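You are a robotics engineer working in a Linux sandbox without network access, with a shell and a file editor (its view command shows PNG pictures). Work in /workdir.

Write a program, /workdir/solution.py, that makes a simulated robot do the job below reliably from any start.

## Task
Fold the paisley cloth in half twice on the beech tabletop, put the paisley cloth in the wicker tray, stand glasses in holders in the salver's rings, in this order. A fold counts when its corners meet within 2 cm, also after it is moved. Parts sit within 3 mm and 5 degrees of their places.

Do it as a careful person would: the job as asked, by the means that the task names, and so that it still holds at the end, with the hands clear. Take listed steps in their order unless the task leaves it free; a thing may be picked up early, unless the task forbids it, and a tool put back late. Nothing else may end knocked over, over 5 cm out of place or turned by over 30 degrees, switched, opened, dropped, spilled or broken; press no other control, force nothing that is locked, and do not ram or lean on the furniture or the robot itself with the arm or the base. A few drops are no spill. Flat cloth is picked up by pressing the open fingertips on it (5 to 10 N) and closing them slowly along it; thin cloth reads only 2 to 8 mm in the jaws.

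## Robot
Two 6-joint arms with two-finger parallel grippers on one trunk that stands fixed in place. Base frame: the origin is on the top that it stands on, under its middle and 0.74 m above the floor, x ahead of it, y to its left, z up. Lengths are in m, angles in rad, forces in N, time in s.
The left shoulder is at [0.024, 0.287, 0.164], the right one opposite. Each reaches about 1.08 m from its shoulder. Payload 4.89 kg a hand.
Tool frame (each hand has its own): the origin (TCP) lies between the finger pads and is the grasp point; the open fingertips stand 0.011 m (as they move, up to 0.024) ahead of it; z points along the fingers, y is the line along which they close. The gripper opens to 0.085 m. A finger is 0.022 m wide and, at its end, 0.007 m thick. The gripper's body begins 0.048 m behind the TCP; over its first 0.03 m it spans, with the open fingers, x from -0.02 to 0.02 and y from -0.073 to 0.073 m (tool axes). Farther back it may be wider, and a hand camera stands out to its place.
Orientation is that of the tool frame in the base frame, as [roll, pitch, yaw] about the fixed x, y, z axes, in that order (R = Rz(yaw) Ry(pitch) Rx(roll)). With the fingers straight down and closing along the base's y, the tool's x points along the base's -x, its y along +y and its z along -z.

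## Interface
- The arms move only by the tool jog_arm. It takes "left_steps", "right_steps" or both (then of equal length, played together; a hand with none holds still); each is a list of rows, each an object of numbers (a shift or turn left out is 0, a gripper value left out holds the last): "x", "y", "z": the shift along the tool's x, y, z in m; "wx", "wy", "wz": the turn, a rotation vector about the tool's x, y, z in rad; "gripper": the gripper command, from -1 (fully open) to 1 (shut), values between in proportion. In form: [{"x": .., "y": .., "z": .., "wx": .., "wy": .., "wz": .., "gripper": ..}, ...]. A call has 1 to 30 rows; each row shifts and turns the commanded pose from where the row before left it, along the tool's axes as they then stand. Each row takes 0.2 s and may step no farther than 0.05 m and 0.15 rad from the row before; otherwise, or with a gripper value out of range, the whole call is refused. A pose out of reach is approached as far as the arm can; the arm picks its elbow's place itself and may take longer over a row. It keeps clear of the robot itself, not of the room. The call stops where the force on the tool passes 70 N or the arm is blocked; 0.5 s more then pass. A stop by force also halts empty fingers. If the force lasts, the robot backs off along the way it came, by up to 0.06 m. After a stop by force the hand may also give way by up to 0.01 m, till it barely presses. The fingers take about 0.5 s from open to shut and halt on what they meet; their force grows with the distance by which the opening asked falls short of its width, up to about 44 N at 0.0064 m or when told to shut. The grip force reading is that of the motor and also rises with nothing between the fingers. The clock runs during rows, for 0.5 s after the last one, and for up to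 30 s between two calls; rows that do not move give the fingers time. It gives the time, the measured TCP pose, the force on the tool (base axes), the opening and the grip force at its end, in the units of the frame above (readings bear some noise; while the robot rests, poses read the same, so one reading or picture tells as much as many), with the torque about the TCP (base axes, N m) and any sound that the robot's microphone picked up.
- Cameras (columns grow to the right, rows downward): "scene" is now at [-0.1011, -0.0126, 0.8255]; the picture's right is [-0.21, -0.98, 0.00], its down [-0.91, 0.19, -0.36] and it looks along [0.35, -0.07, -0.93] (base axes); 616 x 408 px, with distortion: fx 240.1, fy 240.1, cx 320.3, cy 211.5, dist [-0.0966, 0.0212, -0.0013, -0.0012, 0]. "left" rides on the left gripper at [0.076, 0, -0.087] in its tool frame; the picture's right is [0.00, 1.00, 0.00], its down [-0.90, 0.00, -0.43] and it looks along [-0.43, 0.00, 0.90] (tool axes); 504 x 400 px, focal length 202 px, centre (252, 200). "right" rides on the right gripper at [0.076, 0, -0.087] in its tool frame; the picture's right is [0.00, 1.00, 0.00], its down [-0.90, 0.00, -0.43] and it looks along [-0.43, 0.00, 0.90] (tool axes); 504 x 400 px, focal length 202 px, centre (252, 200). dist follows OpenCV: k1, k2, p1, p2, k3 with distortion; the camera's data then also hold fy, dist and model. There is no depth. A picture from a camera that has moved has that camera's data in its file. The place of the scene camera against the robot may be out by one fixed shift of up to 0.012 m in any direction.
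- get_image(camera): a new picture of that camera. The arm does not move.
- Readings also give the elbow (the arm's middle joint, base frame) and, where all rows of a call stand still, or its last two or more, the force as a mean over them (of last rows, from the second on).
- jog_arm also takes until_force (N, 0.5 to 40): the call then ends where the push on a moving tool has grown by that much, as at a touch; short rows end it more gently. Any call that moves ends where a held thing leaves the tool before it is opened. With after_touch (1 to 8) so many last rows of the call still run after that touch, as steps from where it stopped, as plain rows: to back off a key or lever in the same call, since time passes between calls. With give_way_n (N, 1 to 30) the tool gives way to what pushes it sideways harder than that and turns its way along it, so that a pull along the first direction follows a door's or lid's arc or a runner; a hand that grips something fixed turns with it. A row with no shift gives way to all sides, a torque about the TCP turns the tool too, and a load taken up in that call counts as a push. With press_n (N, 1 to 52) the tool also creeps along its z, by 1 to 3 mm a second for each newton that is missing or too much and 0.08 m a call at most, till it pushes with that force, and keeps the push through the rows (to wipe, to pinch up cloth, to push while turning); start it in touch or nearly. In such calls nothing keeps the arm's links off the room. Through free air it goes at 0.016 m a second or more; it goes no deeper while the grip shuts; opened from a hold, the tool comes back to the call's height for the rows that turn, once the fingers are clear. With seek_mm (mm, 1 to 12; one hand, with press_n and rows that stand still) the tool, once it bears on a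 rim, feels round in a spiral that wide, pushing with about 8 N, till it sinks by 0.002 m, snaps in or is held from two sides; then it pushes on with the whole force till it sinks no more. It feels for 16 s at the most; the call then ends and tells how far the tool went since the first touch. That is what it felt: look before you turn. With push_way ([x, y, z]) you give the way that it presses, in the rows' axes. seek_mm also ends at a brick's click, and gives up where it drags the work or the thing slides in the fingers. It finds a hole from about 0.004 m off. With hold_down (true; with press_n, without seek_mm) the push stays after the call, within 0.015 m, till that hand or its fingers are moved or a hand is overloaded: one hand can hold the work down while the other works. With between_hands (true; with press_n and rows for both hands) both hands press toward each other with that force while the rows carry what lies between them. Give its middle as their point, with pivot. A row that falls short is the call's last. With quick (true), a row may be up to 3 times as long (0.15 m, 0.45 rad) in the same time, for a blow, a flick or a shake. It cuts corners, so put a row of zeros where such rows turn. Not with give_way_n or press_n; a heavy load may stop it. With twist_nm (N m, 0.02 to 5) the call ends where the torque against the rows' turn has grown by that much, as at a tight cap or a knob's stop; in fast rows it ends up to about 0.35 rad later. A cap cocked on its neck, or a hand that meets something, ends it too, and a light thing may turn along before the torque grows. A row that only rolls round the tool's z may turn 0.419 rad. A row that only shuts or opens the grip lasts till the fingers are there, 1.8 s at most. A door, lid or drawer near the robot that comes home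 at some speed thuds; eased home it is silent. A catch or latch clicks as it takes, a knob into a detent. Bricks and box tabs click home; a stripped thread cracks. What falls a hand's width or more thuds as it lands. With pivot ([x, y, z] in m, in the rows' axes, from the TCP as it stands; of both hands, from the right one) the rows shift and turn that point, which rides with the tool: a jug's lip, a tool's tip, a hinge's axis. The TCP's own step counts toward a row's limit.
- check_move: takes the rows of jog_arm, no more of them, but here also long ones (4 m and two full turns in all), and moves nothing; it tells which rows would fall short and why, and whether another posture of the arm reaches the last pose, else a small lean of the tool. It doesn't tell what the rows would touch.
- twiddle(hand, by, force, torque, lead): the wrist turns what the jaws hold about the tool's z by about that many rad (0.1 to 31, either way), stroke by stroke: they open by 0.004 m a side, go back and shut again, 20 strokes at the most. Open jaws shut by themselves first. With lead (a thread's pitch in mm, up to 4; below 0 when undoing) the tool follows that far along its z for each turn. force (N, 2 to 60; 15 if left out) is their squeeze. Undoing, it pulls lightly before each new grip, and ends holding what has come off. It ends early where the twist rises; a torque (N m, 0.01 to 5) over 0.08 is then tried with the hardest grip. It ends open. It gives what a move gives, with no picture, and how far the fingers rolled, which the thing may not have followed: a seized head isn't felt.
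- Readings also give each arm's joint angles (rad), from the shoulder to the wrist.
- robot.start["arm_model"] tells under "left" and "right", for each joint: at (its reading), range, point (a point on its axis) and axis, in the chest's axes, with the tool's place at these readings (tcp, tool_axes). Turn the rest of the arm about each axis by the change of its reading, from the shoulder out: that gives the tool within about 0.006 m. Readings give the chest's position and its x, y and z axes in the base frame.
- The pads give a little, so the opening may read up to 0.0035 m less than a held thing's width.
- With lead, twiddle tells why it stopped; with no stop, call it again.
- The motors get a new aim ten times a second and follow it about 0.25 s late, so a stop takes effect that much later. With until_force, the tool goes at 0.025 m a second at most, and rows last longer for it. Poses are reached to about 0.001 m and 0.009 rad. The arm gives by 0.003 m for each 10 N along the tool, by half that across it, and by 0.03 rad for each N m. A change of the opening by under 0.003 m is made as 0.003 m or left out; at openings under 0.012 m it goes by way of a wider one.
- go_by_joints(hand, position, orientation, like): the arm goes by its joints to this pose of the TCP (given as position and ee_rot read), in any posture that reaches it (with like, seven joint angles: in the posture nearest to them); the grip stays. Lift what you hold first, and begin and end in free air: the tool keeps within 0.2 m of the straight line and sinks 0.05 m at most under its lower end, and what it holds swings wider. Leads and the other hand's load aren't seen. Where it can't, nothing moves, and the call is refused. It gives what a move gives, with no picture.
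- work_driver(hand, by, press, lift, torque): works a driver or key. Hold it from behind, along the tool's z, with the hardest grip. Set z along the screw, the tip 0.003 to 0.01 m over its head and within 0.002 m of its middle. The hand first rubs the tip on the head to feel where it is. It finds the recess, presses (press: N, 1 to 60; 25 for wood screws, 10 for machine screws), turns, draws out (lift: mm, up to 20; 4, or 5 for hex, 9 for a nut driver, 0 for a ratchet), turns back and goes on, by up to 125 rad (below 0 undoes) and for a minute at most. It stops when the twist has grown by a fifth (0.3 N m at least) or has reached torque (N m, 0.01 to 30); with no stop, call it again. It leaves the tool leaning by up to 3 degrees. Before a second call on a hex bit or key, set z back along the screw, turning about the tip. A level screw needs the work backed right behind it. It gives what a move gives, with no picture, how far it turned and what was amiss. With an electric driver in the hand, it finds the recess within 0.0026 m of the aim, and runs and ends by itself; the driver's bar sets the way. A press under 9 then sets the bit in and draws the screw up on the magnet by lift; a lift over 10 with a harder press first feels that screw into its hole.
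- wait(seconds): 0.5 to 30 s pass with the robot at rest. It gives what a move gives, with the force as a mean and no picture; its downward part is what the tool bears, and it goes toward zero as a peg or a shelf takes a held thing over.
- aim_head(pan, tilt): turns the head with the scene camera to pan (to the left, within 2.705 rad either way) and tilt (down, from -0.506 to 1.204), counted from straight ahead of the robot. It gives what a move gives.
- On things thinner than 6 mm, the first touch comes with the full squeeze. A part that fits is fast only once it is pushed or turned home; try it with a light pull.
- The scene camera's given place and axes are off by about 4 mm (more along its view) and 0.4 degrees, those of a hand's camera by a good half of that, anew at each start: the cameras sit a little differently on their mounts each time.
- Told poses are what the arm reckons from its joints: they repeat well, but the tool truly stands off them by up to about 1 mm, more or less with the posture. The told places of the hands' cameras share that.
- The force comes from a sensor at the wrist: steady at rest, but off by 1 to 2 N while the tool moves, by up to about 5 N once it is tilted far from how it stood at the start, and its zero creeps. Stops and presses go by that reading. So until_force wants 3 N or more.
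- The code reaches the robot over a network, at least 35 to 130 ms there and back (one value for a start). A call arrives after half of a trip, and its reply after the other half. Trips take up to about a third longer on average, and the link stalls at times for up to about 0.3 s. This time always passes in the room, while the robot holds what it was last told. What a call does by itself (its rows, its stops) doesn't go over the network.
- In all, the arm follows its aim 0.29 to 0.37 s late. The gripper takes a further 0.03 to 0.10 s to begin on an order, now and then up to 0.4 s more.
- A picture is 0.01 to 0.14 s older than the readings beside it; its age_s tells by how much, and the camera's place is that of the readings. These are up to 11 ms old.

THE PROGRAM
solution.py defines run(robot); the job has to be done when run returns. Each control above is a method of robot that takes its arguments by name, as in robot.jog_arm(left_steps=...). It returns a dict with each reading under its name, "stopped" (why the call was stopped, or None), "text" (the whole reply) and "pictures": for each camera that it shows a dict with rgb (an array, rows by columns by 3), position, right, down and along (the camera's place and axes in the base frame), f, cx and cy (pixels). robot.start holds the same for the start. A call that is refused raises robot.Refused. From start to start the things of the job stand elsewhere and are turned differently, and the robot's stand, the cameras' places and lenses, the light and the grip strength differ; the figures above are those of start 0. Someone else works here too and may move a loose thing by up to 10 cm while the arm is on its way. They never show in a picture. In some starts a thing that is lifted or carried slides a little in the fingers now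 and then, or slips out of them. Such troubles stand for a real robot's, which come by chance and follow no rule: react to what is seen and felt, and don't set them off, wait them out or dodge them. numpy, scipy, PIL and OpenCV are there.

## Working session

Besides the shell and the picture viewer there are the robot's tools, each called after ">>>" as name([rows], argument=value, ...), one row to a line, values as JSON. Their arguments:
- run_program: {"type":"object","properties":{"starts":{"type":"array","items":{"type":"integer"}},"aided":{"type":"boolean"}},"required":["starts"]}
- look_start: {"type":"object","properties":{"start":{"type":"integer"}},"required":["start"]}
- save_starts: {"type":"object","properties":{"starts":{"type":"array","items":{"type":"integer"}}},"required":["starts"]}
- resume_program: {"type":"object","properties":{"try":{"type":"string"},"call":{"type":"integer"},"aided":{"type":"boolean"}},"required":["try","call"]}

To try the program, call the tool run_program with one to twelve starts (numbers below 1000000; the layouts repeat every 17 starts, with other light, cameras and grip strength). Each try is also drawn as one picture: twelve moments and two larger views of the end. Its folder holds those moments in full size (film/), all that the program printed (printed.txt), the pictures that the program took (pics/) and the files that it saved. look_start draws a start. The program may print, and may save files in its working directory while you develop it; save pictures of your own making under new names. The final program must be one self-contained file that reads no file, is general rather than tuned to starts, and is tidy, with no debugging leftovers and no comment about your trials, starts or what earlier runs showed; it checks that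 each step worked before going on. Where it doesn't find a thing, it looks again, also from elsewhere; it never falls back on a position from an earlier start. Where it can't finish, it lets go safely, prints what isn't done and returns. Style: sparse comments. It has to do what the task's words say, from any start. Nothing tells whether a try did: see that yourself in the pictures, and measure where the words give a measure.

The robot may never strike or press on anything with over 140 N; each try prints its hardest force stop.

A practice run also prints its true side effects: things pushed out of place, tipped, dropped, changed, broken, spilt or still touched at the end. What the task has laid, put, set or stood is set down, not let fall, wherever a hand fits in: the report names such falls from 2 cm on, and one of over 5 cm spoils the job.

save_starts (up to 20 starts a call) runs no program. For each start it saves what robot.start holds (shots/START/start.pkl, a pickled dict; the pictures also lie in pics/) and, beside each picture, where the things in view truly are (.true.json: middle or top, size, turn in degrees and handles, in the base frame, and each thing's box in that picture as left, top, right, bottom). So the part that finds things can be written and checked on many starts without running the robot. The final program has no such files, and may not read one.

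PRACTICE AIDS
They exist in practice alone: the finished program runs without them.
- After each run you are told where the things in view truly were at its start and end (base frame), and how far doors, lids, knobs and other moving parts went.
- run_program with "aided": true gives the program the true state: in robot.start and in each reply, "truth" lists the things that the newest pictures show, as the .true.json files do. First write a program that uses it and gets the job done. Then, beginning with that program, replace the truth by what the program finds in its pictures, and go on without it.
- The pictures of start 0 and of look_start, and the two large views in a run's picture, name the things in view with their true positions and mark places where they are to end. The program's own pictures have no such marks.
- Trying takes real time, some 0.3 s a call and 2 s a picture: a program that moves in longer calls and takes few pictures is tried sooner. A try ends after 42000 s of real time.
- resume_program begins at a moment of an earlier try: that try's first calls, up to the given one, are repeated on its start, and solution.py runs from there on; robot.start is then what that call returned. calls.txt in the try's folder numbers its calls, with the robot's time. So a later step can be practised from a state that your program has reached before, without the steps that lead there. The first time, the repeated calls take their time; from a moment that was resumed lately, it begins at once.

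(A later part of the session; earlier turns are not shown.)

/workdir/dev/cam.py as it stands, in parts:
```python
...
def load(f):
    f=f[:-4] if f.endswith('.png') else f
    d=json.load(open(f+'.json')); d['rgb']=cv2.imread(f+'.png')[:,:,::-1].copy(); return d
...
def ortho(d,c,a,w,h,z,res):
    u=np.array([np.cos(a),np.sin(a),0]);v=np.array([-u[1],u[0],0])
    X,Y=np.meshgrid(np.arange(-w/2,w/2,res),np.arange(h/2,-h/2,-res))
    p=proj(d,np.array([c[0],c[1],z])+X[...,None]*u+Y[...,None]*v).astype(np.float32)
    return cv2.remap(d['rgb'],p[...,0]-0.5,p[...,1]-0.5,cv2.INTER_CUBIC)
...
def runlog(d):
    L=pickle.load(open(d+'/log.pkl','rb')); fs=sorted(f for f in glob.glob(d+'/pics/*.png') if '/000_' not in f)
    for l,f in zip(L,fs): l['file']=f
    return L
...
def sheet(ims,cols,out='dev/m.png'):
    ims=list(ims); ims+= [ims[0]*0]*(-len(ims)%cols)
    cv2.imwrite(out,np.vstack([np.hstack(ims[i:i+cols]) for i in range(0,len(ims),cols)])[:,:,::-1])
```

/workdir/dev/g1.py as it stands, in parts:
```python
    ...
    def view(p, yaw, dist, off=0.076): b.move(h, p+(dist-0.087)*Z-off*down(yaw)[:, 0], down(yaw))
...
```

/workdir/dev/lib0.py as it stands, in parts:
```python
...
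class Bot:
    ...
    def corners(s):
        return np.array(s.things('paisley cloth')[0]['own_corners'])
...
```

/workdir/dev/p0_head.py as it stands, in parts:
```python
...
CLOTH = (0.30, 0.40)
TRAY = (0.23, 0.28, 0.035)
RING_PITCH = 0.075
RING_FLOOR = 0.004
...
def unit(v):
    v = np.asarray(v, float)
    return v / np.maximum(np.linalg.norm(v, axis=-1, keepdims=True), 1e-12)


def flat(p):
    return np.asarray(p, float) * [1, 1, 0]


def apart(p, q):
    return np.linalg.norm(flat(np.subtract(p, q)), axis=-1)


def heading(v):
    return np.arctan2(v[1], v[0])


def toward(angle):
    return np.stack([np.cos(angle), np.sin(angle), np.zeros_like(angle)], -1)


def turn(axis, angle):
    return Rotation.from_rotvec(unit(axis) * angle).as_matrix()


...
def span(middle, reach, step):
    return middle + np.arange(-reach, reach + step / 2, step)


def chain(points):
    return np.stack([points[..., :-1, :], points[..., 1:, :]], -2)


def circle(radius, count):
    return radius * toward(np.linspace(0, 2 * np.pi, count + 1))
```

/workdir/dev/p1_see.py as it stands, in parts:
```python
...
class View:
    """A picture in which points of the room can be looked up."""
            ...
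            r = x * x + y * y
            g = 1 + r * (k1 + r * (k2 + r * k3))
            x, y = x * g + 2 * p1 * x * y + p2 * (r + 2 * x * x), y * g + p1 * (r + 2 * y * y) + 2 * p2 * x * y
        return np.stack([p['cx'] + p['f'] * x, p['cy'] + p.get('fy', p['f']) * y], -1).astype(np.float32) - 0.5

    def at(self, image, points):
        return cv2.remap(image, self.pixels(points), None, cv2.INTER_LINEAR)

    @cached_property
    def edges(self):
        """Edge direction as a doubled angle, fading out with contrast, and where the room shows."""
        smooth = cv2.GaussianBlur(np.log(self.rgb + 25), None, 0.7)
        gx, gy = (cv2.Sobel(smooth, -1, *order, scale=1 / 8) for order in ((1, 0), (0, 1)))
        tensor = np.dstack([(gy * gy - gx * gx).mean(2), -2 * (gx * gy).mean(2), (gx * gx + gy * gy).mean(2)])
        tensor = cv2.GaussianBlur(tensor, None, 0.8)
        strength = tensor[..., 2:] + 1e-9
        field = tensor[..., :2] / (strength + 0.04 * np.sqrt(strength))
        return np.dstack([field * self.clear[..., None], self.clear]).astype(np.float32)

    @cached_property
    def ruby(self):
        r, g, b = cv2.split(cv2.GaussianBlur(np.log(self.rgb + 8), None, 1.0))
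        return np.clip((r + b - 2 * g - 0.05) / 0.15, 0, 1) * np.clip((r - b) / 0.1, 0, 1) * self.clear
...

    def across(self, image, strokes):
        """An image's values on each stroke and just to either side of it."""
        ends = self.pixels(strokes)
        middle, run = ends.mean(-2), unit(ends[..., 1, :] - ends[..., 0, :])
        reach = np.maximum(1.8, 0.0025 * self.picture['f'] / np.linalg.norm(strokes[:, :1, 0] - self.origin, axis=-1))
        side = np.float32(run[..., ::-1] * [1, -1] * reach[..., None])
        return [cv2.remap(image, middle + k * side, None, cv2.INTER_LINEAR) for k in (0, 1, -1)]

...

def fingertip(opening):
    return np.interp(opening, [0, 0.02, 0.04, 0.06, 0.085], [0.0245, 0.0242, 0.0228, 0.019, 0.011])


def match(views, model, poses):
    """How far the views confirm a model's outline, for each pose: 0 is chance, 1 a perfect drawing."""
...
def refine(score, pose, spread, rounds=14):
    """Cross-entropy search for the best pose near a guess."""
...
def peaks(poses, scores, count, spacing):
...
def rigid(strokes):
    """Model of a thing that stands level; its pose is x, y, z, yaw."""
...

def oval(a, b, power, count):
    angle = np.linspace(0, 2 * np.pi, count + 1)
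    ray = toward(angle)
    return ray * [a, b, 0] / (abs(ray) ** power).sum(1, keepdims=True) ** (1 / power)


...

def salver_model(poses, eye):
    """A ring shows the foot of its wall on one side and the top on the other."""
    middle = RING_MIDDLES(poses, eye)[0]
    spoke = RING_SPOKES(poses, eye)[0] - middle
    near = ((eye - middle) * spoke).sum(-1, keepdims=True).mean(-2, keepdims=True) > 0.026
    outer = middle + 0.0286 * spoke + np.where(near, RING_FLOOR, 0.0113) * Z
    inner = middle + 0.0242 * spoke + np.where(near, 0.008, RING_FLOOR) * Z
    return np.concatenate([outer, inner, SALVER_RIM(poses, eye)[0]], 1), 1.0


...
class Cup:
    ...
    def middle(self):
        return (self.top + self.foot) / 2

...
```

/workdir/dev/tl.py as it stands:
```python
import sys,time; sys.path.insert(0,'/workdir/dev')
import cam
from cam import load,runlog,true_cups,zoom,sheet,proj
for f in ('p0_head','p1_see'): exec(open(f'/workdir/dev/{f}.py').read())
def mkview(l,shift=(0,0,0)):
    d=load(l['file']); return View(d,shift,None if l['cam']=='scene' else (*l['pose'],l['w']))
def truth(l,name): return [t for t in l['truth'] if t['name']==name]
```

View /workdir/start0/pics/000_scene.png

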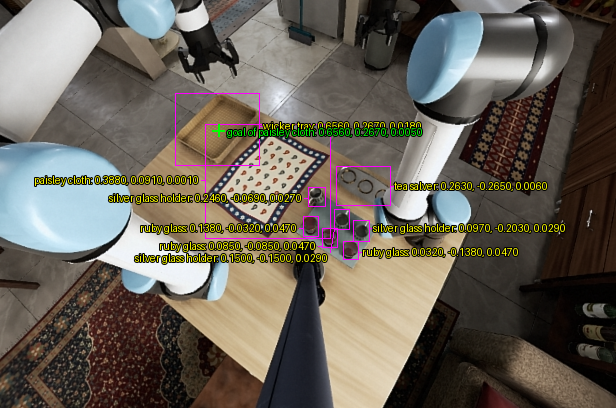

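```bash
cd /workdir && cat dev/mont.py dev/crop.py dev/t3.py dev/t4.py; ls runs/010_start3 runs/010_start3/pics runs/012_start0/pics shots/0 shots/0/pics; cat runs/010_start3/printed.txt; python3 -c "
import json;d=json.load(open('shots/8/pics/000_scene.true.json'));print(json.dumps(d)[:4000])"
```

```text
import sys,cv2,numpy as np
# mont.py out cols scale files...
out,cols,sc=sys.argv[1],int(sys.argv[2]),float(sys.argv[3])
ims=[]
for f in sys.argv[4:]:
    im=cv2.imread(f); im=cv2.resize(im,None,fx=sc,fy=sc,interpolation=cv2.INTER_CUBIC if sc>1 else cv2.INTER_AREA)
    cv2.putText(im,f.split('/')[-1][:-4],(3,14),0,0.5,(0,255,255),1); ims.append(im)
H=max(i.shape[0] for i in ims);W=max(i.shape[1] for i in ims)
rows=-(-len(ims)//cols)
M=np.zeros((rows*H,cols*W,3),np.uint8)
for k,i in enumerate(ims): M[k//cols*H:k//cols*H+i.shape[0],k%cols*W:k%cols*W+i.shape[1]]=i
cv2.imwrite(out,M)
import sys,cv2,numpy as np
# crop.py out cols scale x0 y0 x1 y1 files...
out,cols,sc=sys.argv[1],int(sys.argv[2]),float(sys.argv[3]); x0,y0,x1,y1=map(int,sys.argv[4:8])
ims=[]
for f in sys.argv[8:]:
    im=cv2.imread(f)[y0:y1,x0:x1]; im=cv2.resize(im,None,fx=sc,fy=sc,interpolation=cv2.INTER_CUBIC if sc>1 else cv2.INTER_AREA)
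    cv2.putText(im,f.split('/')[-1][:-4],(3,14),0,0.5,(0,255,255),1); ims.append(im)
H=max(i.shape[0] for i in ims);W=max(i.shape[1] for i in ims)
rows=-(-len(ims)//cols)
M=np.zeros((rows*H,cols*W,3),np.uint8)
for k,i in enumerate(ims): M[k//cols*H:k//cols*H+i.shape[0],k%cols*W:k%cols*W+i.shape[1]]=i
cv2.imwrite(out,M)
from tl import *
import pickle
def salv(ro,ri,zt,zi,zf,a,b,pw,zo,wo=1.0):
    ray=circle(1.0,24); base=rigid(ring_row(1.0,0,24)); cen=rigid(ring_row(0.0,0,24)); out=rigid(chain(oval(a,b,pw,48)+zo*Z))
    def model(P,eye):
        c=cen(P,eye)[0]; n=base(P,eye)[0]-c
        near=((eye-c-0.026*n)*n).sum(-1,keepdims=True).mean(-2,keepdims=True)>0
        s=np.concatenate([c+ro*n+np.where(near,zf,zt)*Z,c+ri*n+np.where(near,zi,zf)*Z,out(P,eye)[0]],1)
        return s,np.r_[np.ones(144),np.full(48,wo)]
    return model
D=[]
for s in (0,1,2,4,8,10,11,12,13):
    L={l['tag']:l for l in runlog(f'runs/012_start{s}')}
    t=truth(L['scene'],'tea salver')[0]; T=np.r_[t['centre'][:2],0,np.radians(t['yaw'])]
    D.append((s,T,[mkview(L[f'cal{i}']) for i in range(4)]))
th=np.array([.0283,.0245,.011,.009,.004,.117,.052,2.8,.010])
for it in range(3):
    M=salv(*th,wo=0.5); fits=[]; SH={}
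    for s,T,vs in D:
        A=[];b=[];sc=[]
        for v in vs:
            p,q=refine(lambda P:match([v],M,P),T,[.002,.002,.002,.02],10); sc.append(q); fits.append((v,p))
            A.append(np.c_[np.eye(3)[:,:2],-v.axes.T]); b.append(p[:3])
        A=np.vstack(A);b=np.concatenate(b); x=np.linalg.lstsq(A,b,rcond=None)[0]; SH[s]=x[2:]
        if it in(0,2): print(s,np.round(sc,2),'err',np.round(1000*(x[:2]-T[:2]),1),'shift',np.round(1000*x[2:],1),'res',np.round(1000*(A@x-b),1))
    from scipy.optimize import minimize
    sc=np.array([.001,.001,.001,.001,1e-9,.001,.001,.1,.001])
    r=minimize(lambda d:-np.mean([match([v],salv(*(th+d*sc)),p[None])[0] for v,p in fits]),np.zeros(9),method='Powell',options=dict(maxiter=2,xtol=.03),bounds=[(-2,2)]*9)
    th=th+r.x*sc; print(th,r.fun)
pickle.dump(SH,open('dev/sh012.pkl','wb'))
from tl import *
import pickle
SH=pickle.load(open('dev/sh012.pkl','rb'))
for s in map(int,sys.argv[2:]):
    L={l['tag']:l for l in runlog(f'runs/012_start{s}')}
    vs=[mkview(L[t],SH[s]) for t in sys.argv[1].split(',')]
    T=true_cups(L['scene']['truth']); M=np.mean([x[1] for x in T],0); t0=time.time()
    c=find_cups(vs,'holder',M,0.2)+find_cups(vs,'glass',M,0.2)+find_cups(vs,'glass',M,0.2,True)
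    print(s,round(time.time()-t0,1),end=' ')
    for x in distinct(c,0.12):
        k,p,t=min(T,key=lambda y:apart(y[1],x.middle))
        print(f"{x.kind[0]}{x.score:.2f}({','.join(map(str,np.round(1000*(x.top-p)).astype(int)))})"+(f"t{x.tilt:.0f}/{t['tilt']}" if x.tilt+t['tilt']>0 else ''),end=' ')
    print()
runs/010_start3:
calls.txt
film
film.png
pics
printed.txt
solution.py

runs/010_start3/pics:
000_left.json
000_left.png
000_right.json
000_right.png
000_scene.json
000_scene.png
019_right.json
019_right.png
021_right.json
021_right.png
024_right.json
024_right.png
027_right.json
027_right.png
034_right.json
034_right.png
036_right.json
036_right.png
039_right.json
039_right.png
042_scene.json
042_scene.png
046_right.json
046_right.png

runs/012_start0/pics:
000_left.json
000_left.png
000_right.json
000_right.png
000_scene.json
000_scene.png
003_scene.json
003_scene.png
006_left.json
006_left.png
009_left.json
009_left.png
011_left.json
011_left.png
014_left.json
014_left.png
016_left.json
016_left.png
019_left.json
019_left.png
028_left.json
028_left.png
030_left.json
030_left.png
033_left.json
033_left.png
035_left.json
035_left.png
039_left.json
039_left.png
041_left.json
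041_left.png
046_left.json
046_left.png
049_left.json
049_left.png
052_left.json
052_left.png
055_left.json
055_left.png
060_left.json
060_left.png
062_left.json
062_left.png
066_left.json
066_left.png
068_left.json
068_left.png
073_left.json
073_left.png
075_left.json
075_left.png
079_left.json
079_left.png
082_left.json
082_left.png
087_left.json
087_left.png
089_left.json
089_left.png

shots/0:
pics
start.pkl

shots/0/pics:
000_left.json
000_left.png
000_left.true.json
000_right.json
000_right.png
000_right.true.json
000_scene.json
000_scene.png
000_scene.true.json
pinch [0.0226, 0.0225] 9.0 [0.0023, 0.0032]
w [0.0023, 0.0032] tips [483, 481]
fold1 490 -400 12|474 -399 1|520 0 1|523 -3 12
slid 492 -474 11|475 -475 -3|489 -73 1|492 -76 12
clamp 0.0027 [6.8, -5.1, -1.5] [0.138, 1.077, 0.0, 0.984, 1.038, 0.724, -1.143]
clamped 494 -472 17|474 -476 8|489 -75 1|493 -78 12
carried 501 -77 31|482 -90 45|489 -75 1|494 -78 10
fold2 503 -70 2|484 -70 6|489 -75 1|496 -78 2
slid 465 -479 -9|462 -465 5|459 -466 -9|456 -473 -6
clamp 0.0044 [5.8, -5.6, 0.8] [0.099, 0.983, 0.0, 1.176, 1.11, 0.756, -1.178]
clamped 462 -484 3|460 -467 13|458 -472 0|455 -477 4
hang 711 -343 187|737 -355 206|715 -326 167|718 -337 184
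laid 597 -328 40|624 -329 44|598 -318 23|602 -317 31
tray 588 -326 8|607 -331 10|593 -317 6|591 -315 8
{"time_s": 0.0, "things": [{"name": "paisley cloth", "centre": [0.347, 0.067, 0.001], "corners": [[0.328, 0.314, 0.001], [0.103, 0.113, 0.001], [0.367, -0.191, 0.001], [0.593, 0.01, 0.001]], "top_z": 0.002, "own_corners": [[0.367, -0.191, 0.001], [0.593, 0.01, 0.001], [0.328, 0.314, 0.001], [0.103, 0.113, 0.001]], "lies_open": 1.0, "box": [199, 140, 325, 259]}, {"name": "beech tabletop", "top": [0.141, 0.071, 0.0], "size": [0.78, 1.18], "yaw": -45.0}, {"name": "bread tray", "top": [0.58, 0.274, 0.005], "size": [0.222, 0.272], "yaw": 48.0}, {"name": "tea salver", "centre": [0.236, -0.276, 0.006], "size": [0.234, 0.104, 0.011], "yaw": 44.0, "tilt": 0, "foot_top_z": [0.0, 0.011], "box": [327, 174, 371, 210]}, {"name": "silver glass holder", "centre": [0.062, -0.239, 0.029], "size": [0.047, 0.072, 0.042], "yaw": 45.0, "tilt": 0, "foot_top_z": [0.008, 0.05], "box": [357, 232, 373, 249]}, {"name": "ruby glass", "centre": [-0.004, -0.173, 0.047], "size": [0.047, 0.045, 0.078], "yaw": 45.0, "tilt": 0, "foot_top_z": [0.008, 0.086], "box": [349, 250, 366, 268]}, {"name": "silver glass holder", "centre": [0.115, -0.186, 0.029], "size": [0.047, 0.072, 0.042], "yaw": 45.0, "tilt": 0, "foot_top_z": [0.008, 0.05], "box": [338, 218, 353, 238]}, {"name": "ruby glass", "centre": [0.049, -0.12, 0.047], "size": [0.047, 0.045, 0.078], "yaw": 45.0, "tilt": 0, "foot_top_z": [0.008, 0.086], "box": [329, 240, 344, 258]}, {"name": "silver glass holder", "centre": [0.2, -0.086, 0.025], "size": [0.047, 0.072, 0.042], "yaw": -161.0, "tilt": 19, "foot_top_z": [-0.006, 0.056], "box": [303, 204, 322, 221]}, {"name": "ruby glass", "centre": [0.16, 0.025, 0.021], "size": [0.047, 0.045, 0.078], "yaw": -45.0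, "tilt": 86, "foot_top_z": [-0.013, 0.056], "box": [271, 223, 297, 245]}, {"name": "wicker tray", "centre": [0.58, 0.274, 0.018], "size": [0.23, 0.28, 0.035], "yaw": 48.0, "tilt": 0, "foot_top_z": [0.0, 0.035], "box": [156, 121, 241, 196]}]}
```

```bash
cd /workdir && python3 -c "
import json,numpy as np,pickle
U=np.array([1,1,0])/2**.5;V=np.array([-1,1,0])/2**.5
for s in range(17):
    T=json.load(open(f'shots/{s}/pics/000_scene.true.json'))['things']
    st=pickle.load(open(f'shots/{s}/start.pkl','rb'))
    f=lambda p:'%.3f,%.3f'%(np.dot(p,U),np.dot(p,V))
    o=[str(s)]
    for t in T:
        if t['name']=='paisley cloth':
            c=np.array(t['own_corners']);d=c[1]-c[0];o.append('cl '+f(t['centre'])+' a%.0f'%(np.degrees(np.arctan2(d[1],d[0]))-45))
        if t['name']=='beech tabletop': o.append('tb '+f(t['top'])+' %s %.0f'%(t['size'],t['yaw']))
        if t['name']=='wicker tray': o.append('tr '+f(t['centre'])+' a%.0f'%(t['yaw']-45))
        if t['name']=='tea salver': o.append('sv '+f(t['centre'])+' a%.0f'%(t['yaw']-45))
    print(' | '.join(o), np.round(st['left_position'],2),np.round(st['right_position'],2), st['head pan, tilt'] if 'head pan, tilt' in st else '')
print(st.keys()); print(st['arm_model']['right'])
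"
```

```text
0 | cl 0.339,-0.210 a1 | tb 0.200,-0.050 [0.78, 1.18] -45 | sv -0.001,-0.373 a-1 | tr 0.653,-0.275 a2 [0.54 0.15 0.34] [ 0.66 -0.37  0.29] [-0.209, 1.206]
1 | cl 0.286,-0.202 a-3 | tb 0.150,-0.049 [0.78, 1.18] -45 | sv -0.035,-0.368 a-1 | tr 0.588,-0.234 a0 [0.55 0.09 0.34] [ 0.65 -0.4   0.26] [-0.321, 1.204]
2 | cl 0.250,-0.198 a0 | tb 0.150,-0.049 [0.78, 1.18] -45 | sv -0.062,-0.362 a-1 | tr 0.589,-0.269 a8 [0.64 0.07 0.24] [ 0.54 -0.38  0.26] [-0.295, 1.185]
3 | cl 0.375,-0.187 a-4 | tb 0.250,-0.050 [0.78, 1.18] -45 | sv 0.035,-0.363 a1 | tr 0.687,-0.246 a-12 [0.63 0.33 0.33] [ 0.5  -0.25  0.29] [0.433, 1.201]
4 | cl 0.287,-0.177 a-3 | tb 0.150,-0.049 [0.78, 1.18] -45 | sv -0.064,-0.371 a-2 | tr 0.570,-0.270 a-2 [0.56 0.01 0.24] [ 0.55 -0.51  0.23] [-0.319, 1.197]
5 | cl 0.319,-0.180 a6 | tb 0.200,-0.050 [0.78, 1.18] -45 | sv -0.004,-0.364 a-3 | tr 0.619,-0.276 a-1 [0.55 0.12 0.33] [ 0.61 -0.42  0.26] [-0.258, 1.21]
6 | cl 0.284,-0.176 a4 | tb 0.150,-0.049 [0.78, 1.18] -45 | sv -0.018,-0.362 a4 | tr 0.600,-0.247 a-1 [0.54 0.13 0.32] [ 0.62 -0.45  0.24] [-0.323, 1.192]
7 | cl 0.296,-0.172 a3 | tb 0.150,-0.049 [0.78, 1.18] -45 | sv -0.050,-0.340 a0 | tr 0.593,-0.233 a-10 [0.56 0.06 0.33] [ 0.61 -0.48  0.28] [-0.281, 1.197]
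8 | cl 0.293,-0.198 a-3 | tb 0.150,-0.049 [0.78, 1.18] -45 | sv -0.028,-0.362 a-1 | tr 0.604,-0.216 a3 [0.54 0.16 0.33] [ 0.69 -0.41  0.25] [-0.319, 1.192]
9 | cl 0.266,-0.178 a-4 | tb 0.150,-0.049 [0.78, 1.18] -45 | sv -0.014,-0.352 a-1 | tr 0.581,-0.266 a-5 [0.56 0.08 0.32] [ 0.58 -0.4   0.27] [-0.304, 1.203]
10 | cl 0.320,-0.209 a-1 | tb 0.200,-0.050 [0.78, 1.18] -45 | sv -0.013,-0.371 a2 | tr 0.634,-0.253 a14 [0.57 0.2  0.28] [ 0.58 -0.26  0.25] [-0.251, 1.218]
11 | cl 0.296,-0.182 a-3 | tb 0.150,-0.049 [0.78, 1.18] -45 | sv -0.045,-0.362 a3 | tr 0.595,-0.240 a7 [0.54 0.14 0.34] [ 0.66 -0.42  0.27] [-0.323, 1.206]
12 | cl 0.392,-0.205 a2 | tb 0.250,-0.050 [0.78, 1.18] -45 | sv 0.075,-0.352 a-5 | tr 0.699,-0.261 a1 [0.61 0.3  0.24] [ 0.67 -0.29  0.28] [-0.216, 1.194]
13 | cl 0.380,-0.183 a6 | tb 0.250,-0.050 [0.78, 1.18] -45 | sv 0.030,-0.366 a1 | tr 0.680,-0.265 a1 [0.53 0.18 0.34] [ 0.61 -0.22  0.25] [0.454, 1.211]
14 | cl 0.388,-0.193 a-6 | tb 0.250,-0.050 [0.78, 1.18] -45 | sv 0.061,-0.351 a-3 | tr 0.698,-0.286 a-1 [0.62 0.35 0.28] [ 0.51 -0.24  0.29] [0.342, 1.196]
15 | cl 0.355,-0.218 a-3 | tb 0.250,-0.050 [0.78, 1.18] -45 | sv 0.037,-0.370 a-3 | tr 0.695,-0.261 a1 [0.53 0.18 0.34] [ 0.53 -0.19  0.3 ] [0.41, 1.196]
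16 | cl 0.290,-0.211 a-3 | tb 0.150,-0.049 [0.78, 1.18] -45 | sv -0.042,-0.346 a-1 | tr 0.583,-0.272 a9 [0.56 0.03 0.27] [ 0.48 -0.42  0.28] [-0.281, 1.187]
dict_keys(['stopped', 'text', 'time', 'left_position', 'left_ee_rot', 'left_force', 'left_torque', 'left_grip_width', 'left_finger_force', 'left_joint angles', 'left_elbow', 'right_position', 'right_ee_rot', 'right_force', 'right_torque', 'right_grip_width', 'right_finger_force', 'right_joint angles', 'right_elbow', 'chest position', 'chest axes', 'head pan, tilt', 'pictures', 'arm_model'])
{'at': [-0.31573, -0.20141, 0.0, 1.934, 1.73346, 1.56992, -0.3159], 'range': [[-2.96706, 2.96706], [-1.65806, 1.95477], [0.0, 0.0], [0.03491, 2.86234], [-1.15192, 4.76475], [-2.96706, 2.96706], [-3.05433, 3.05433]], 'point': [[0.06, -0.42, 0.0], [0.1029, -0.2888, 0.0], [0.1029, -0.2888, 0.0], [-0.0187, -0.3869, 0.4164], [0.3491, -0.5071, 0.3533], [0.3885, -0.3864, 0.3533], [0.4837, -0.4174, 0.2534]], 'axis': [[0.0, 0.0, 1.0], [0.3106, 0.9506, 0.0], [0.0, 0.0, 0.0], [0.3106, 0.9506, 0.0], [-0.3106, -0.9506, 0.0], [-0.9506, 0.3106, -0.0009], [0.0011, 0.0005, -1.0]], 'slides': [False, False, False, False, False, False, False], 'tcp': [0.4839, -0.4173, 0.1114], 'tool_axes': [[-1.0, -0.0001, -0.0011], [-0.0001, 1.0, 0.0005], [0.0011, 0.0005, -1.0]]}
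```

```bash
cd /workdir && python3 dev/mont.py dev/m.png 3 0.85 runs/012_start{0,2,4,8,11,13}/pics/003_scene.png
```

```text
[ WARN:0@0.033] global loadsave.cpp:275 findDecoder imread_('runs/012_start2/pics/003_scene.png'): can't open/read file: check file path/integrity
Traceback (most recent call last):
  File "/workdir/dev/mont.py", line 6, in <module>
    im=cv2.imread(f); im=cv2.resize(im,None,fx=sc,fy=sc,interpolation=cv2.INTER_CUBIC if sc>1 else cv2.INTER_AREA)
                         ~~~~~~~~~~^^^^^^^^^^^^^^^^^^^^^^^^^^^^^^^^^^^^^^^^^^^^^^^^^^^^^^^^^^^^^^^^^^^^^^^^^^^^^^^
cv2.error: OpenCV(4.12.0) /io/opencv/modules/imgproc/src/resize.cpp:4208: error: (-215:Assertion failed) !ssize.empty() in function 'resize'
```

View /workdir/dev/m.png

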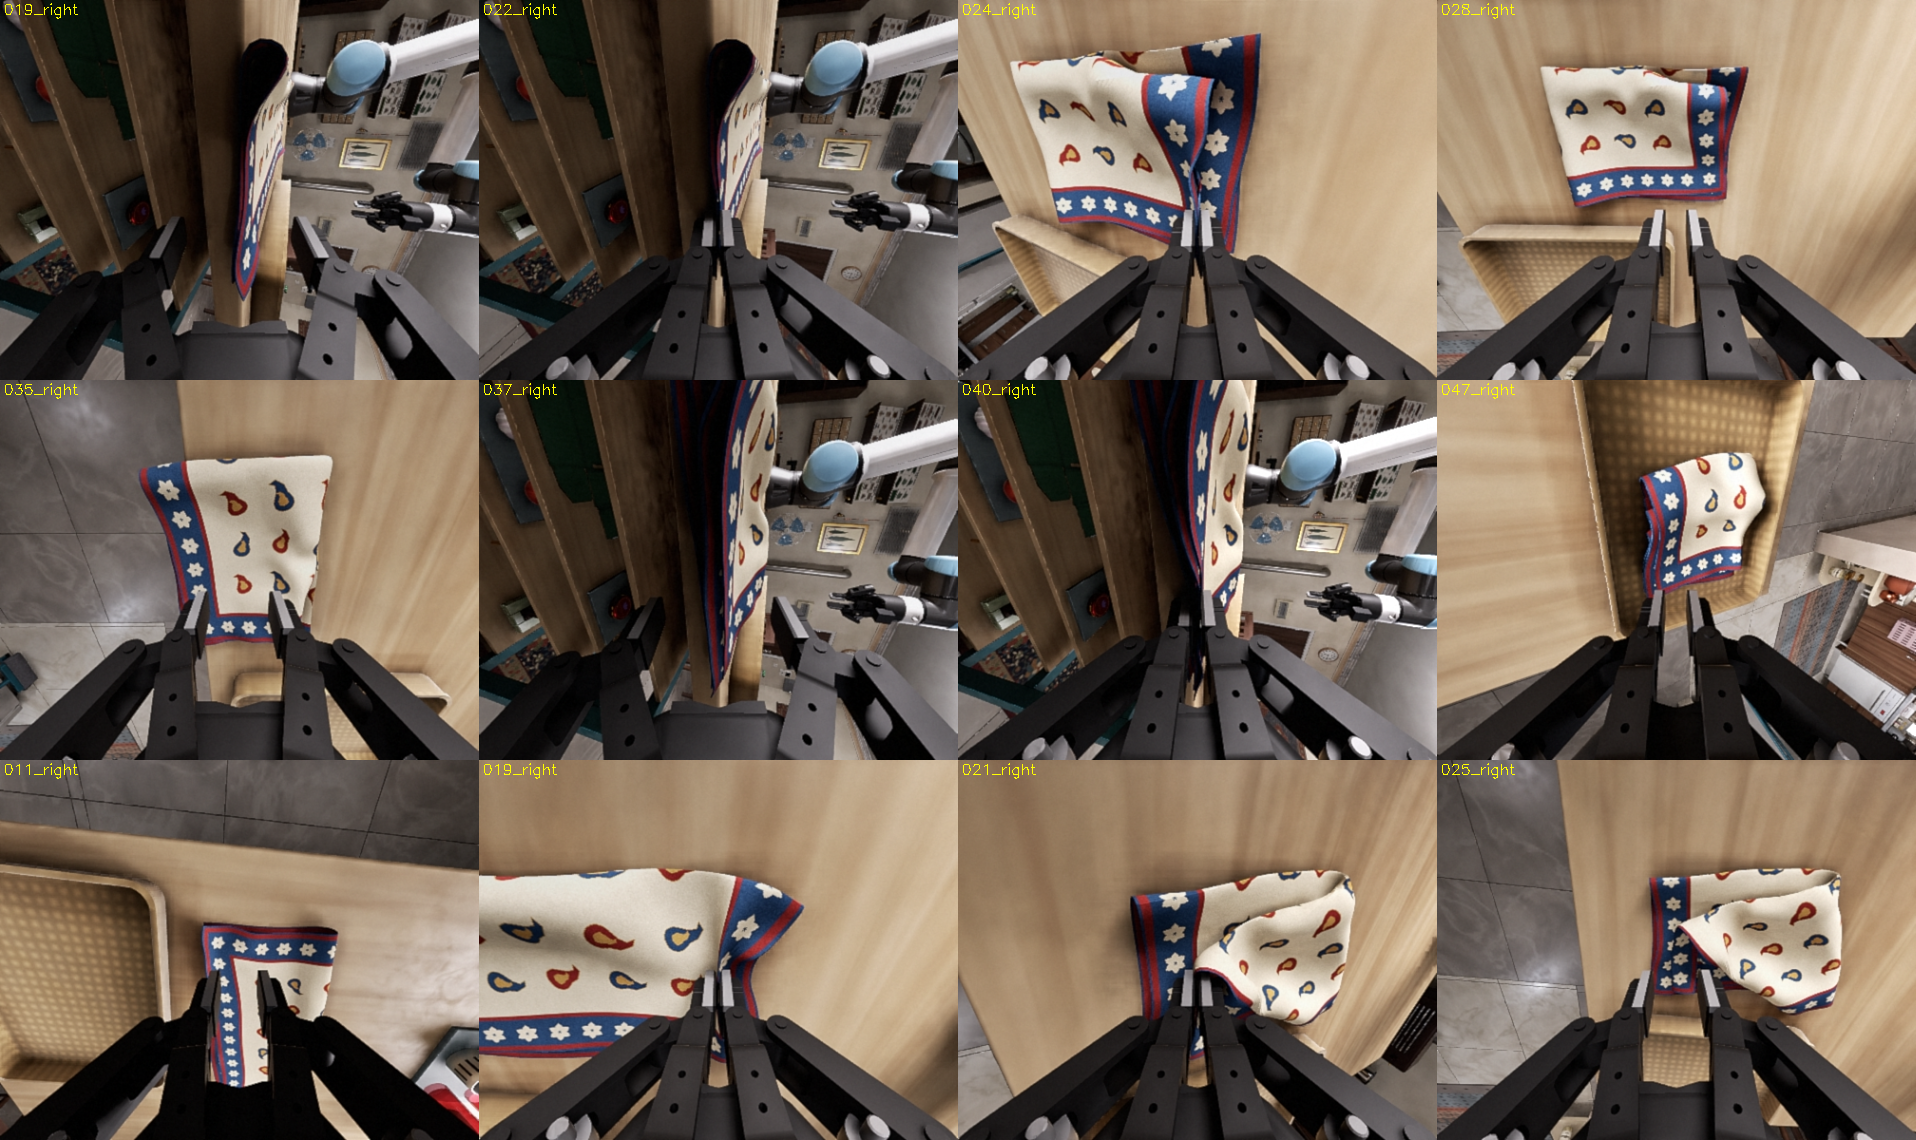

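```bash
cd /workdir && cat > dev/t7.py <<'E'
from tl import *
import json
ims=[]
for s,c in ((0,'left'),(6,'left'),(11,'left'),(12,'left'),(13,'left'),(4,'left')):
    d=load(f'shots/{s}/pics/000_{c}'); T=json.load(open(f'shots/{s}/pics/000_scene.true.json'))['things']
    t=[x for x in T if x['name']=='wicker tray'][0]
    im=cam.ortho(d,t['centre'],np.radians(t['yaw']),0.36,0.36,0.035,0.0009)[:400,:400].copy()
    for sx in(-1,1):
        for sy in(-1,1): cv2.drawMarker(im,(int(200+sx*0.115/0.0009),int(200+sy*0.14/0.0009)),(0,255,0),0,8)
    ims.append(im)
for s,c in ((13,'right'),(15,'right')):
    d=load(f'shots/{s}/pics/000_{c}'); T=json.load(open(f'shots/{s}/pics/000_scene.true.json'))['things']
    k=np.array(T[0]['own_corners']); u=unit(k[1]-k[0]); v=unit(k[3]-k[0])
    im=cam.ortho(d,k[0]+0.06*(u+v),heading(u),0.16,0.16,0.001,0.0004)[:400,:400].copy(); cv2.drawMarker(im,(50,350),(0,255,0),0,8)
    for i in range(0,400,25): im[0:5,i]=(0,255,0); im[i,0:5]=(0,255,0)
    ims.append(im)
sheet(ims,4)
E
python3 dev/t7.py
```

```text
(no output)
```

View /workdir/dev/m.png

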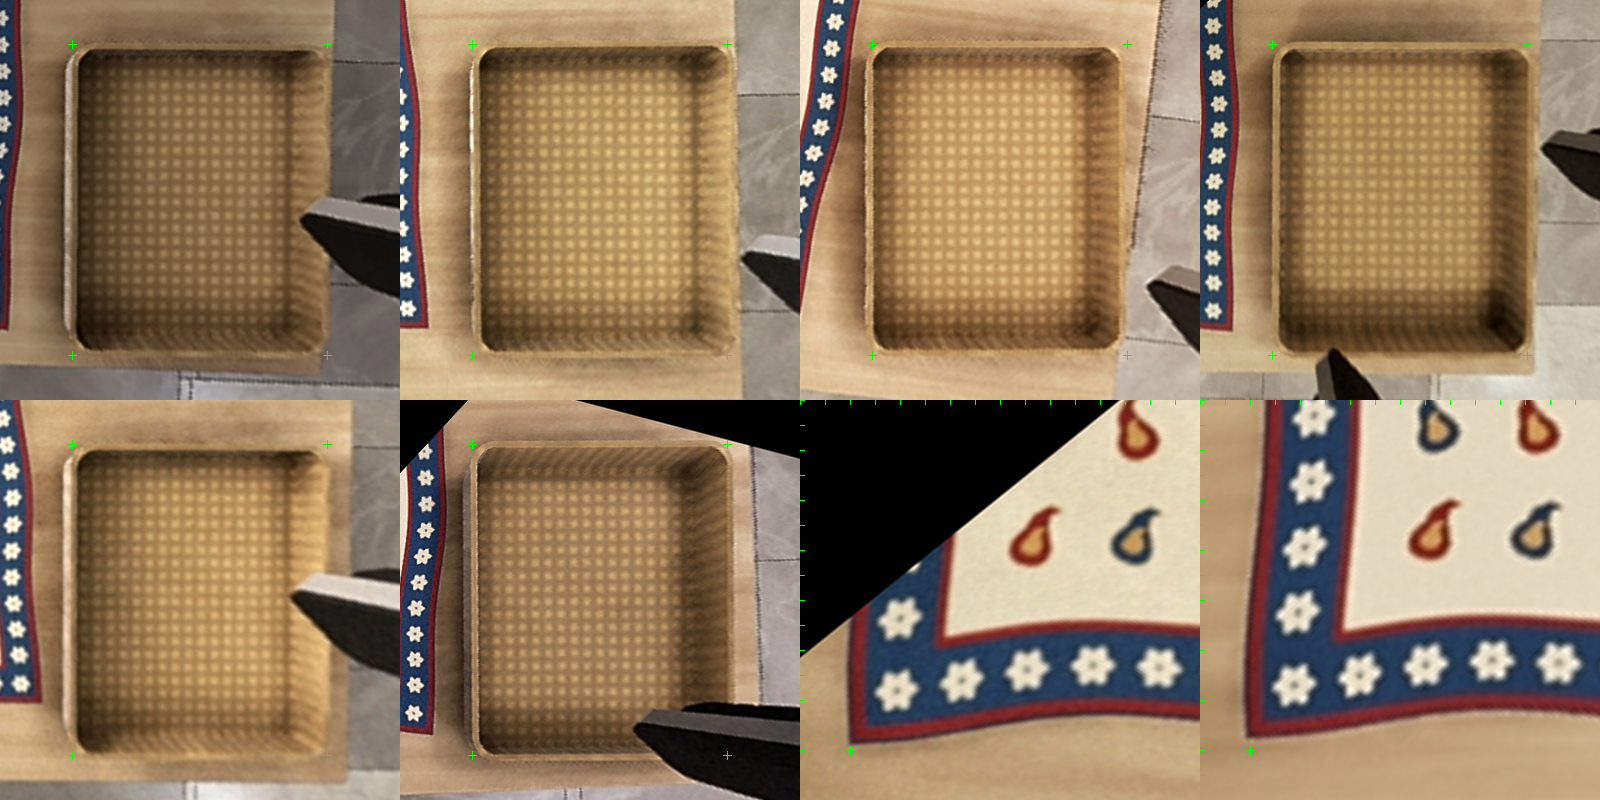

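```bash
cd /workdir && python3 - <<'E'
import re
h=open('dev/p0_head.py').read()
h=h.replace("TRAY = (0.23, 0.28, 0.035)\n","BORDER = 0.038\nTRAY = (0.222, 0.272, 0.035)\n")
h=h.replace("def chain(points):",'''def ground(middle, reach, step, z=0.0):
    """A square of points at one height, laid out as a plan with x along its rows."""
    x, y = np.meshgrid(span(middle[0], reach, step), span(middle[1], reach, step))
    return np.dstack([x, y, np.full_like(x, z)])


def extreme(points, direction):
    along = points @ unit(direction)
    return points[along > along.max() - 0.0015].mean(0)


def chain(points):''')
open('dev/p0_head.py','w').write(h)
s=open('dev/p1_see.py').read()
a=s.index('        smooth = cv2.GaussianBlur(np.log(self.rgb + 25)'); b=s.index('    @cached_property\n    def ruby')
s=s[:a]+'''        return np.dstack([edge_field(self.rgb) * self.clear[..., None], self.clear])

    @cached_property
    def grey(self):
        return cv2.GaussianBlur(np.log(self.rgb + 25).mean(2), None, 1.0)

'''+s[b:]
s=s.replace('''        """Edge direction as a doubled angle, fading out with contrast, and where the room shows."""\n''','')
a=s.index('    @cached_property\n    def blue'); b=s.index('    def across')
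s=s[:a]+'''    @cached_property
    def dyed(self):
        """The blue and the red of the cloth's border."""
        r, g, b = cv2.split(cv2.GaussianBlur(np.log(self.rgb + 8), None, 0.5))
        return np.clip(np.maximum((b - g - 0.1) / 0.25, (r - g - 0.45) / 0.4), 0, 1) * self.clear

'''+s[b:]
s=s.replace('def fingertip(opening):','''def edge_field(rgb):
    """Edge direction as a doubled angle, fading out with contrast."""
    smooth = cv2.GaussianBlur(np.log(rgb + 25), None, 0.7)
    gx, gy = (cv2.Sobel(smooth, -1, *order, scale=1 / 8) for order in ((1, 0), (0, 1)))
    tensor = np.dstack([(gy * gy - gx * gx).mean(2), -2 * (gx * gy).mean(2), (gx * gx + gy * gy).mean(2)])
    tensor = cv2.GaussianBlur(tensor, None, 0.8)
    strength = tensor[..., 2:] + 1e-9
    return tensor[..., :2] / (strength + 0.04 * np.sqrt(strength))


def fingertip(opening):''')
a=s.index('def oval('); b=s.index('def salver_model')
s=s[:a]+'''def search(views, outline, middle, reach, count=5):
    """Likely poses of a level thing with this outline, from plans of the table."""
    step = 0.004
    half = int(np.linalg.norm(outline, axis=-1).max() / step) + 1
    plan = ground(middle, reach + half * step, step, outline[..., 2].mean())
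    shown = [cv2.erode(view.at(view.clear, plan), np.ones((5, 5))) for view in views]
    field = sum(edge_field(view.at(view.rgb, plan)) * seen[..., None] for view, seen in zip(views, shown))
    field = field / np.maximum(sum(shown), 1)[..., None]
    yaws, scores = np.radians(np.arange(0, 180, 2)), []
    for yaw in yaws:
        strokes = outline @ turn(Z, yaw).T
        angle = 2 * heading((strokes[:, 1] - strokes[:, 0]).T)
        col, row = np.round(strokes.mean(1)[:, :2] / step).astype(int).T + half
        kernel = np.zeros((2 * half + 1, 2 * half + 1, 2), np.float32)
        np.add.at(kernel, (row, col), toward(angle)[:, :2])
        scores.append(sum(cv2.filter2D(field[..., k], -1, kernel[..., k]) for k in (0, 1))[half:-half, half:-half])
    poses = np.c_[flat(plan[half:-half, half:-half]).reshape(-1, 3), yaws[np.argmax(scores, 0).ravel()]]
    return peaks(poses, np.max(scores, 0).ravel(), count, 0.05)


def fit_level(views, model, pose, spread=0.004):
    return refine(lambda poses: match(views, model, poses), pose, [spread, spread, 0, 8 * spread], 10)


def oval(a, b, power, count):
    ray = toward(np.linspace(0, 2 * np.pi, count + 1))
    return ray * [a, b, 0] / (abs(ray) ** power).sum(1, keepdims=True) ** (1 / power)


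def frame(length, width, z, gap=0.01):
    """Strokes along the sides of a rectangle, short of its corners."""
    sides = []
    for along, across, half, offset in ((X, Y, length / 2, width / 2), (Y, X, width / 2, length / 2)):
        run = np.linspace(gap - half, half - gap, int(half / 0.005))[:, None] * along + z * Z
        sides += [chain(run + offset * across), chain(run - offset * across)]
    return np.concatenate(sides)


def ring_row(radius, z, count):
    return np.concatenate([chain(circle(radius, count) + [k * RING_PITCH, 0, z]) for k in (-1, 0, 1)])


CLOTH_OUTLINE = np.concatenate([frame(*CLOTH, 0), frame(CLOTH[0] - 2 * BORDER, CLOTH[1] - 2 * BORDER, 0)])
TRAY_OUTLINE = frame(*TRAY, 0.018)
SALVER_EDGE = chain(oval(0.119, 0.0524, 3.0, 36) + 0.008 * Z)
SALVER_OUTLINE = np.concatenate([ring_row(0.027, 0.008, 16), SALVER_EDGE])
RING_MIDDLES, RING_SPOKES, SALVER_RIM = rigid(ring_row(0, 0, 24)), rigid(ring_row(1, 0, 24)), rigid(SALVER_EDGE)


'''+s[b:]
open('dev/p1_see.py','w').write(s)
E
cat > dev/t8.py <<'E'
from tl import *
import json,glob
def err(p,t,yaw): return f"({1000*apart(p[:3],t):.0f},{(np.degrees(p[3]-yaw)+90)%180-90:.0f})"
def test(tag,v,T):
    o=[tag]; t0=time.time()
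    for name,out,model in (('paisley cloth',CLOTH_OUTLINE,rigid(CLOTH_OUTLINE)),('wicker tray',TRAY_OUTLINE,rigid(TRAY_OUTLINE)),('tea salver',SALVER_OUTLINE,rigid(SALVER_OUTLINE))):
        t=[x for x in T if x['name']==name]
        if not t: continue
        t=t[0]; yaw=np.radians(t['yaw']) if 'yaw' in t else heading(np.subtract(t['own_corners'][1],t['own_corners'][0]))
        fits=[fit_level([v],model,p) for p in search([v],out,[0.4,0,0],0.5,4)]
        o.append(name[:2]+' '+' '.join(f'{s:.2f}'+err(p,t['centre'],yaw) for p,s in fits))
    print(' | '.join(o),round(time.time()-t0,1))
for s in (0,1,2,4,8,10,11,12,13):
    l=runlog(f'runs/012_start{s}')[0]; test(str(s),mkview(l),l['truth'])
for s in (3,5,6,7,9,14,15,16):
    test('s'+str(s),View(load(f'shots/{s}/pics/000_scene')),json.load(open(f'shots/{s}/pics/000_scene.true.json'))['things'])
E
python3 dev/t8.py
```

```text
0 | pa 0.65(11,-1) 0.47(46,-2) 0.41(36,-1) 0.39(52,-2) | wi 0.51(325,-3) 0.49(336,-2) 0.45(13,-0) 0.39(297,86) | te 0.37(5,5) 0.27(236,-3) 0.21(82,-9) 0.19(250,2) 4.8
1 | pa 0.64(8,-1) 0.42(49,-1) 0.38(32,-1) 0.37(46,-2) | wi 0.54(5,0) 0.46(316,-5) 0.42(47,1) 0.44(318,-4) | te 0.47(9,3) 0.22(149,-3) 0.21(78,16) 0.18(79,1) 4.8
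2 | pa 0.65(4,-1) 0.44(41,-2) 0.39(43,-1) 0.37(41,-1) | wi 0.50(359,-9) 0.48(370,-9) 0.44(5,-0) 0.45(355,-10) | te 0.42(9,5) 0.29(237,3) 0.22(156,3) 0.22(87,-17) 4.4
4 | pa 0.65(5,-1) 0.39(45,-1) 0.42(35,-1) 0.40(45,-1) | wi 0.53(6,-0) 0.49(308,-3) 0.48(322,-2) 0.45(45,-1) | te 0.47(9,3) 0.26(250,1) 0.22(77,-8) 0.22(72,-12) 4.4
8 | pa 0.65(3,-1) 0.41(41,-2) 0.37(40,-1) 0.40(43,-2) | wi 0.58(1,-0) 0.46(326,-8) 0.45(50,1) 0.44(326,-8) | te 0.45(8,3) 0.21(83,-2) 0.18(232,-6) 0.19(79,-5) 4.5
10 | pa 0.64(7,-1) 0.45(46,-1) 0.38(31,-1) 0.36(45,-1) | wi 0.41(336,-16) 0.40(7,0) 0.40(342,-16) 0.33(315,72) | te 0.39(11,5) 0.23(230,-10) 0.21(86,14) 0.21(66,14) 4.5
11 | pa 0.63(16,-1) 0.40(53,-1) 0.38(29,-1) 0.38(51,-1) | wi 0.52(310,-12) 0.49(316,-11) 0.46(15,-0) 0.38(293,79) | te 0.48(16,2) 0.24(83,16) 0.23(75,13) 0.21(211,-6) 4.4
12 | pa 0.63(1,-0) 0.42(40,-1) 0.35(305,-1) 0.36(39,0) | wi 0.60(9,-0) 0.44(67,0) 0.39(299,89) 0.42(41,0) | te 0.45(4,4) 0.21(141,6) 0.21(78,1) 0.20(73,8) 4.4
13 | pa 0.64(6,-1) 0.41(42,-1) 0.39(43,-1) 0.40(47,-2) | wi 0.40(318,3) 0.38(23,0) 0.37(273,-88) 0.40(336,5) | te 0.38(1,5) 0.21(234,-3) 0.19(77,7) 0.17(169,4) 4.4
s3 | pa 0.67(8,-1) 0.42(38,-2) 0.39(43,-0) 0.41(36,-1) | wi 0.54(10,-0) 0.41(342,6) 0.38(343,5) 0.31(358,8) | te 0.44(14,1) 0.28(228,-5) 0.27(83,10) 0.20(158,-5) 4.5
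s5 | pa 0.65(4,-1) 0.41(38,-2) 0.40(42,-1) 0.40(44,-2) | wi 0.50(2,-1) 0.39(324,5) 0.36(599,-87) 0.37(278,-87) | te 0.30(235,3) 0.24(159,1) 0.21(70,-1) 0.20(91,-62) 4.4
s6 | pa 0.65(8,-1) 0.40(39,-1) 0.42(41,-2) 0.39(33,-2) | wi 0.38(342,3) 0.39(34,1) 0.36(308,-87) 0.30(371,5) | te 0.31(232,-4) 0.17(157,-2) 0.17(13,12) 0.15(189,87) 4.7
s7 | pa 0.68(7,-1) 0.40(43,-1) 0.44(34,-1) 0.41(43,-2) | wi 0.46(7,0) 0.38(314,11) 0.36(280,-78) 0.30(686,-77) | te 0.29(215,2) 0.19(138,1) 0.19(83,-5) 0.19(19,-12) 5.0
s9 | pa 0.67(7,-1) 0.44(45,-1) 0.40(32,-0) 0.41(39,-1) | wi 0.45(29,0) 0.42(341,-0) 0.41(349,0) 0.40(339,-1) | te 0.32(219,0) 0.17(144,2) 0.17(66,-5) 0.15(85,-59) 4.9
s14 | pa 0.67(10,-0) 0.43(38,-1) 0.40(46,-0) 0.41(51,-2) | wi 0.45(332,-7) 0.46(13,-0) 0.43(342,-6) 0.42(330,-7) | te 0.44(6,0) 0.27(212,3) 0.27(76,6) 0.25(139,5) 4.9
s15 | pa 0.64(6,-1) 0.42(41,-1) 0.40(39,-1) 0.40(35,-1) | wi 0.60(3,-0) 0.48(50,-1) 0.43(355,-6) 0.36(635,87) | te 0.48(5,3) 0.28(73,3) 0.23(231,7) 0.21(157,4) 4.8
s16 | pa 0.64(5,-1) 0.43(44,-1) 0.38(32,-1) 0.37(40,-2) | wi 0.48(16,4) 0.37(313,-14) 0.36(289,77) 0.39(320,-13) | te 0.29(211,2) 0.19(215,-2) 0.14(252,75) 0.15(77,6) 5.0
```

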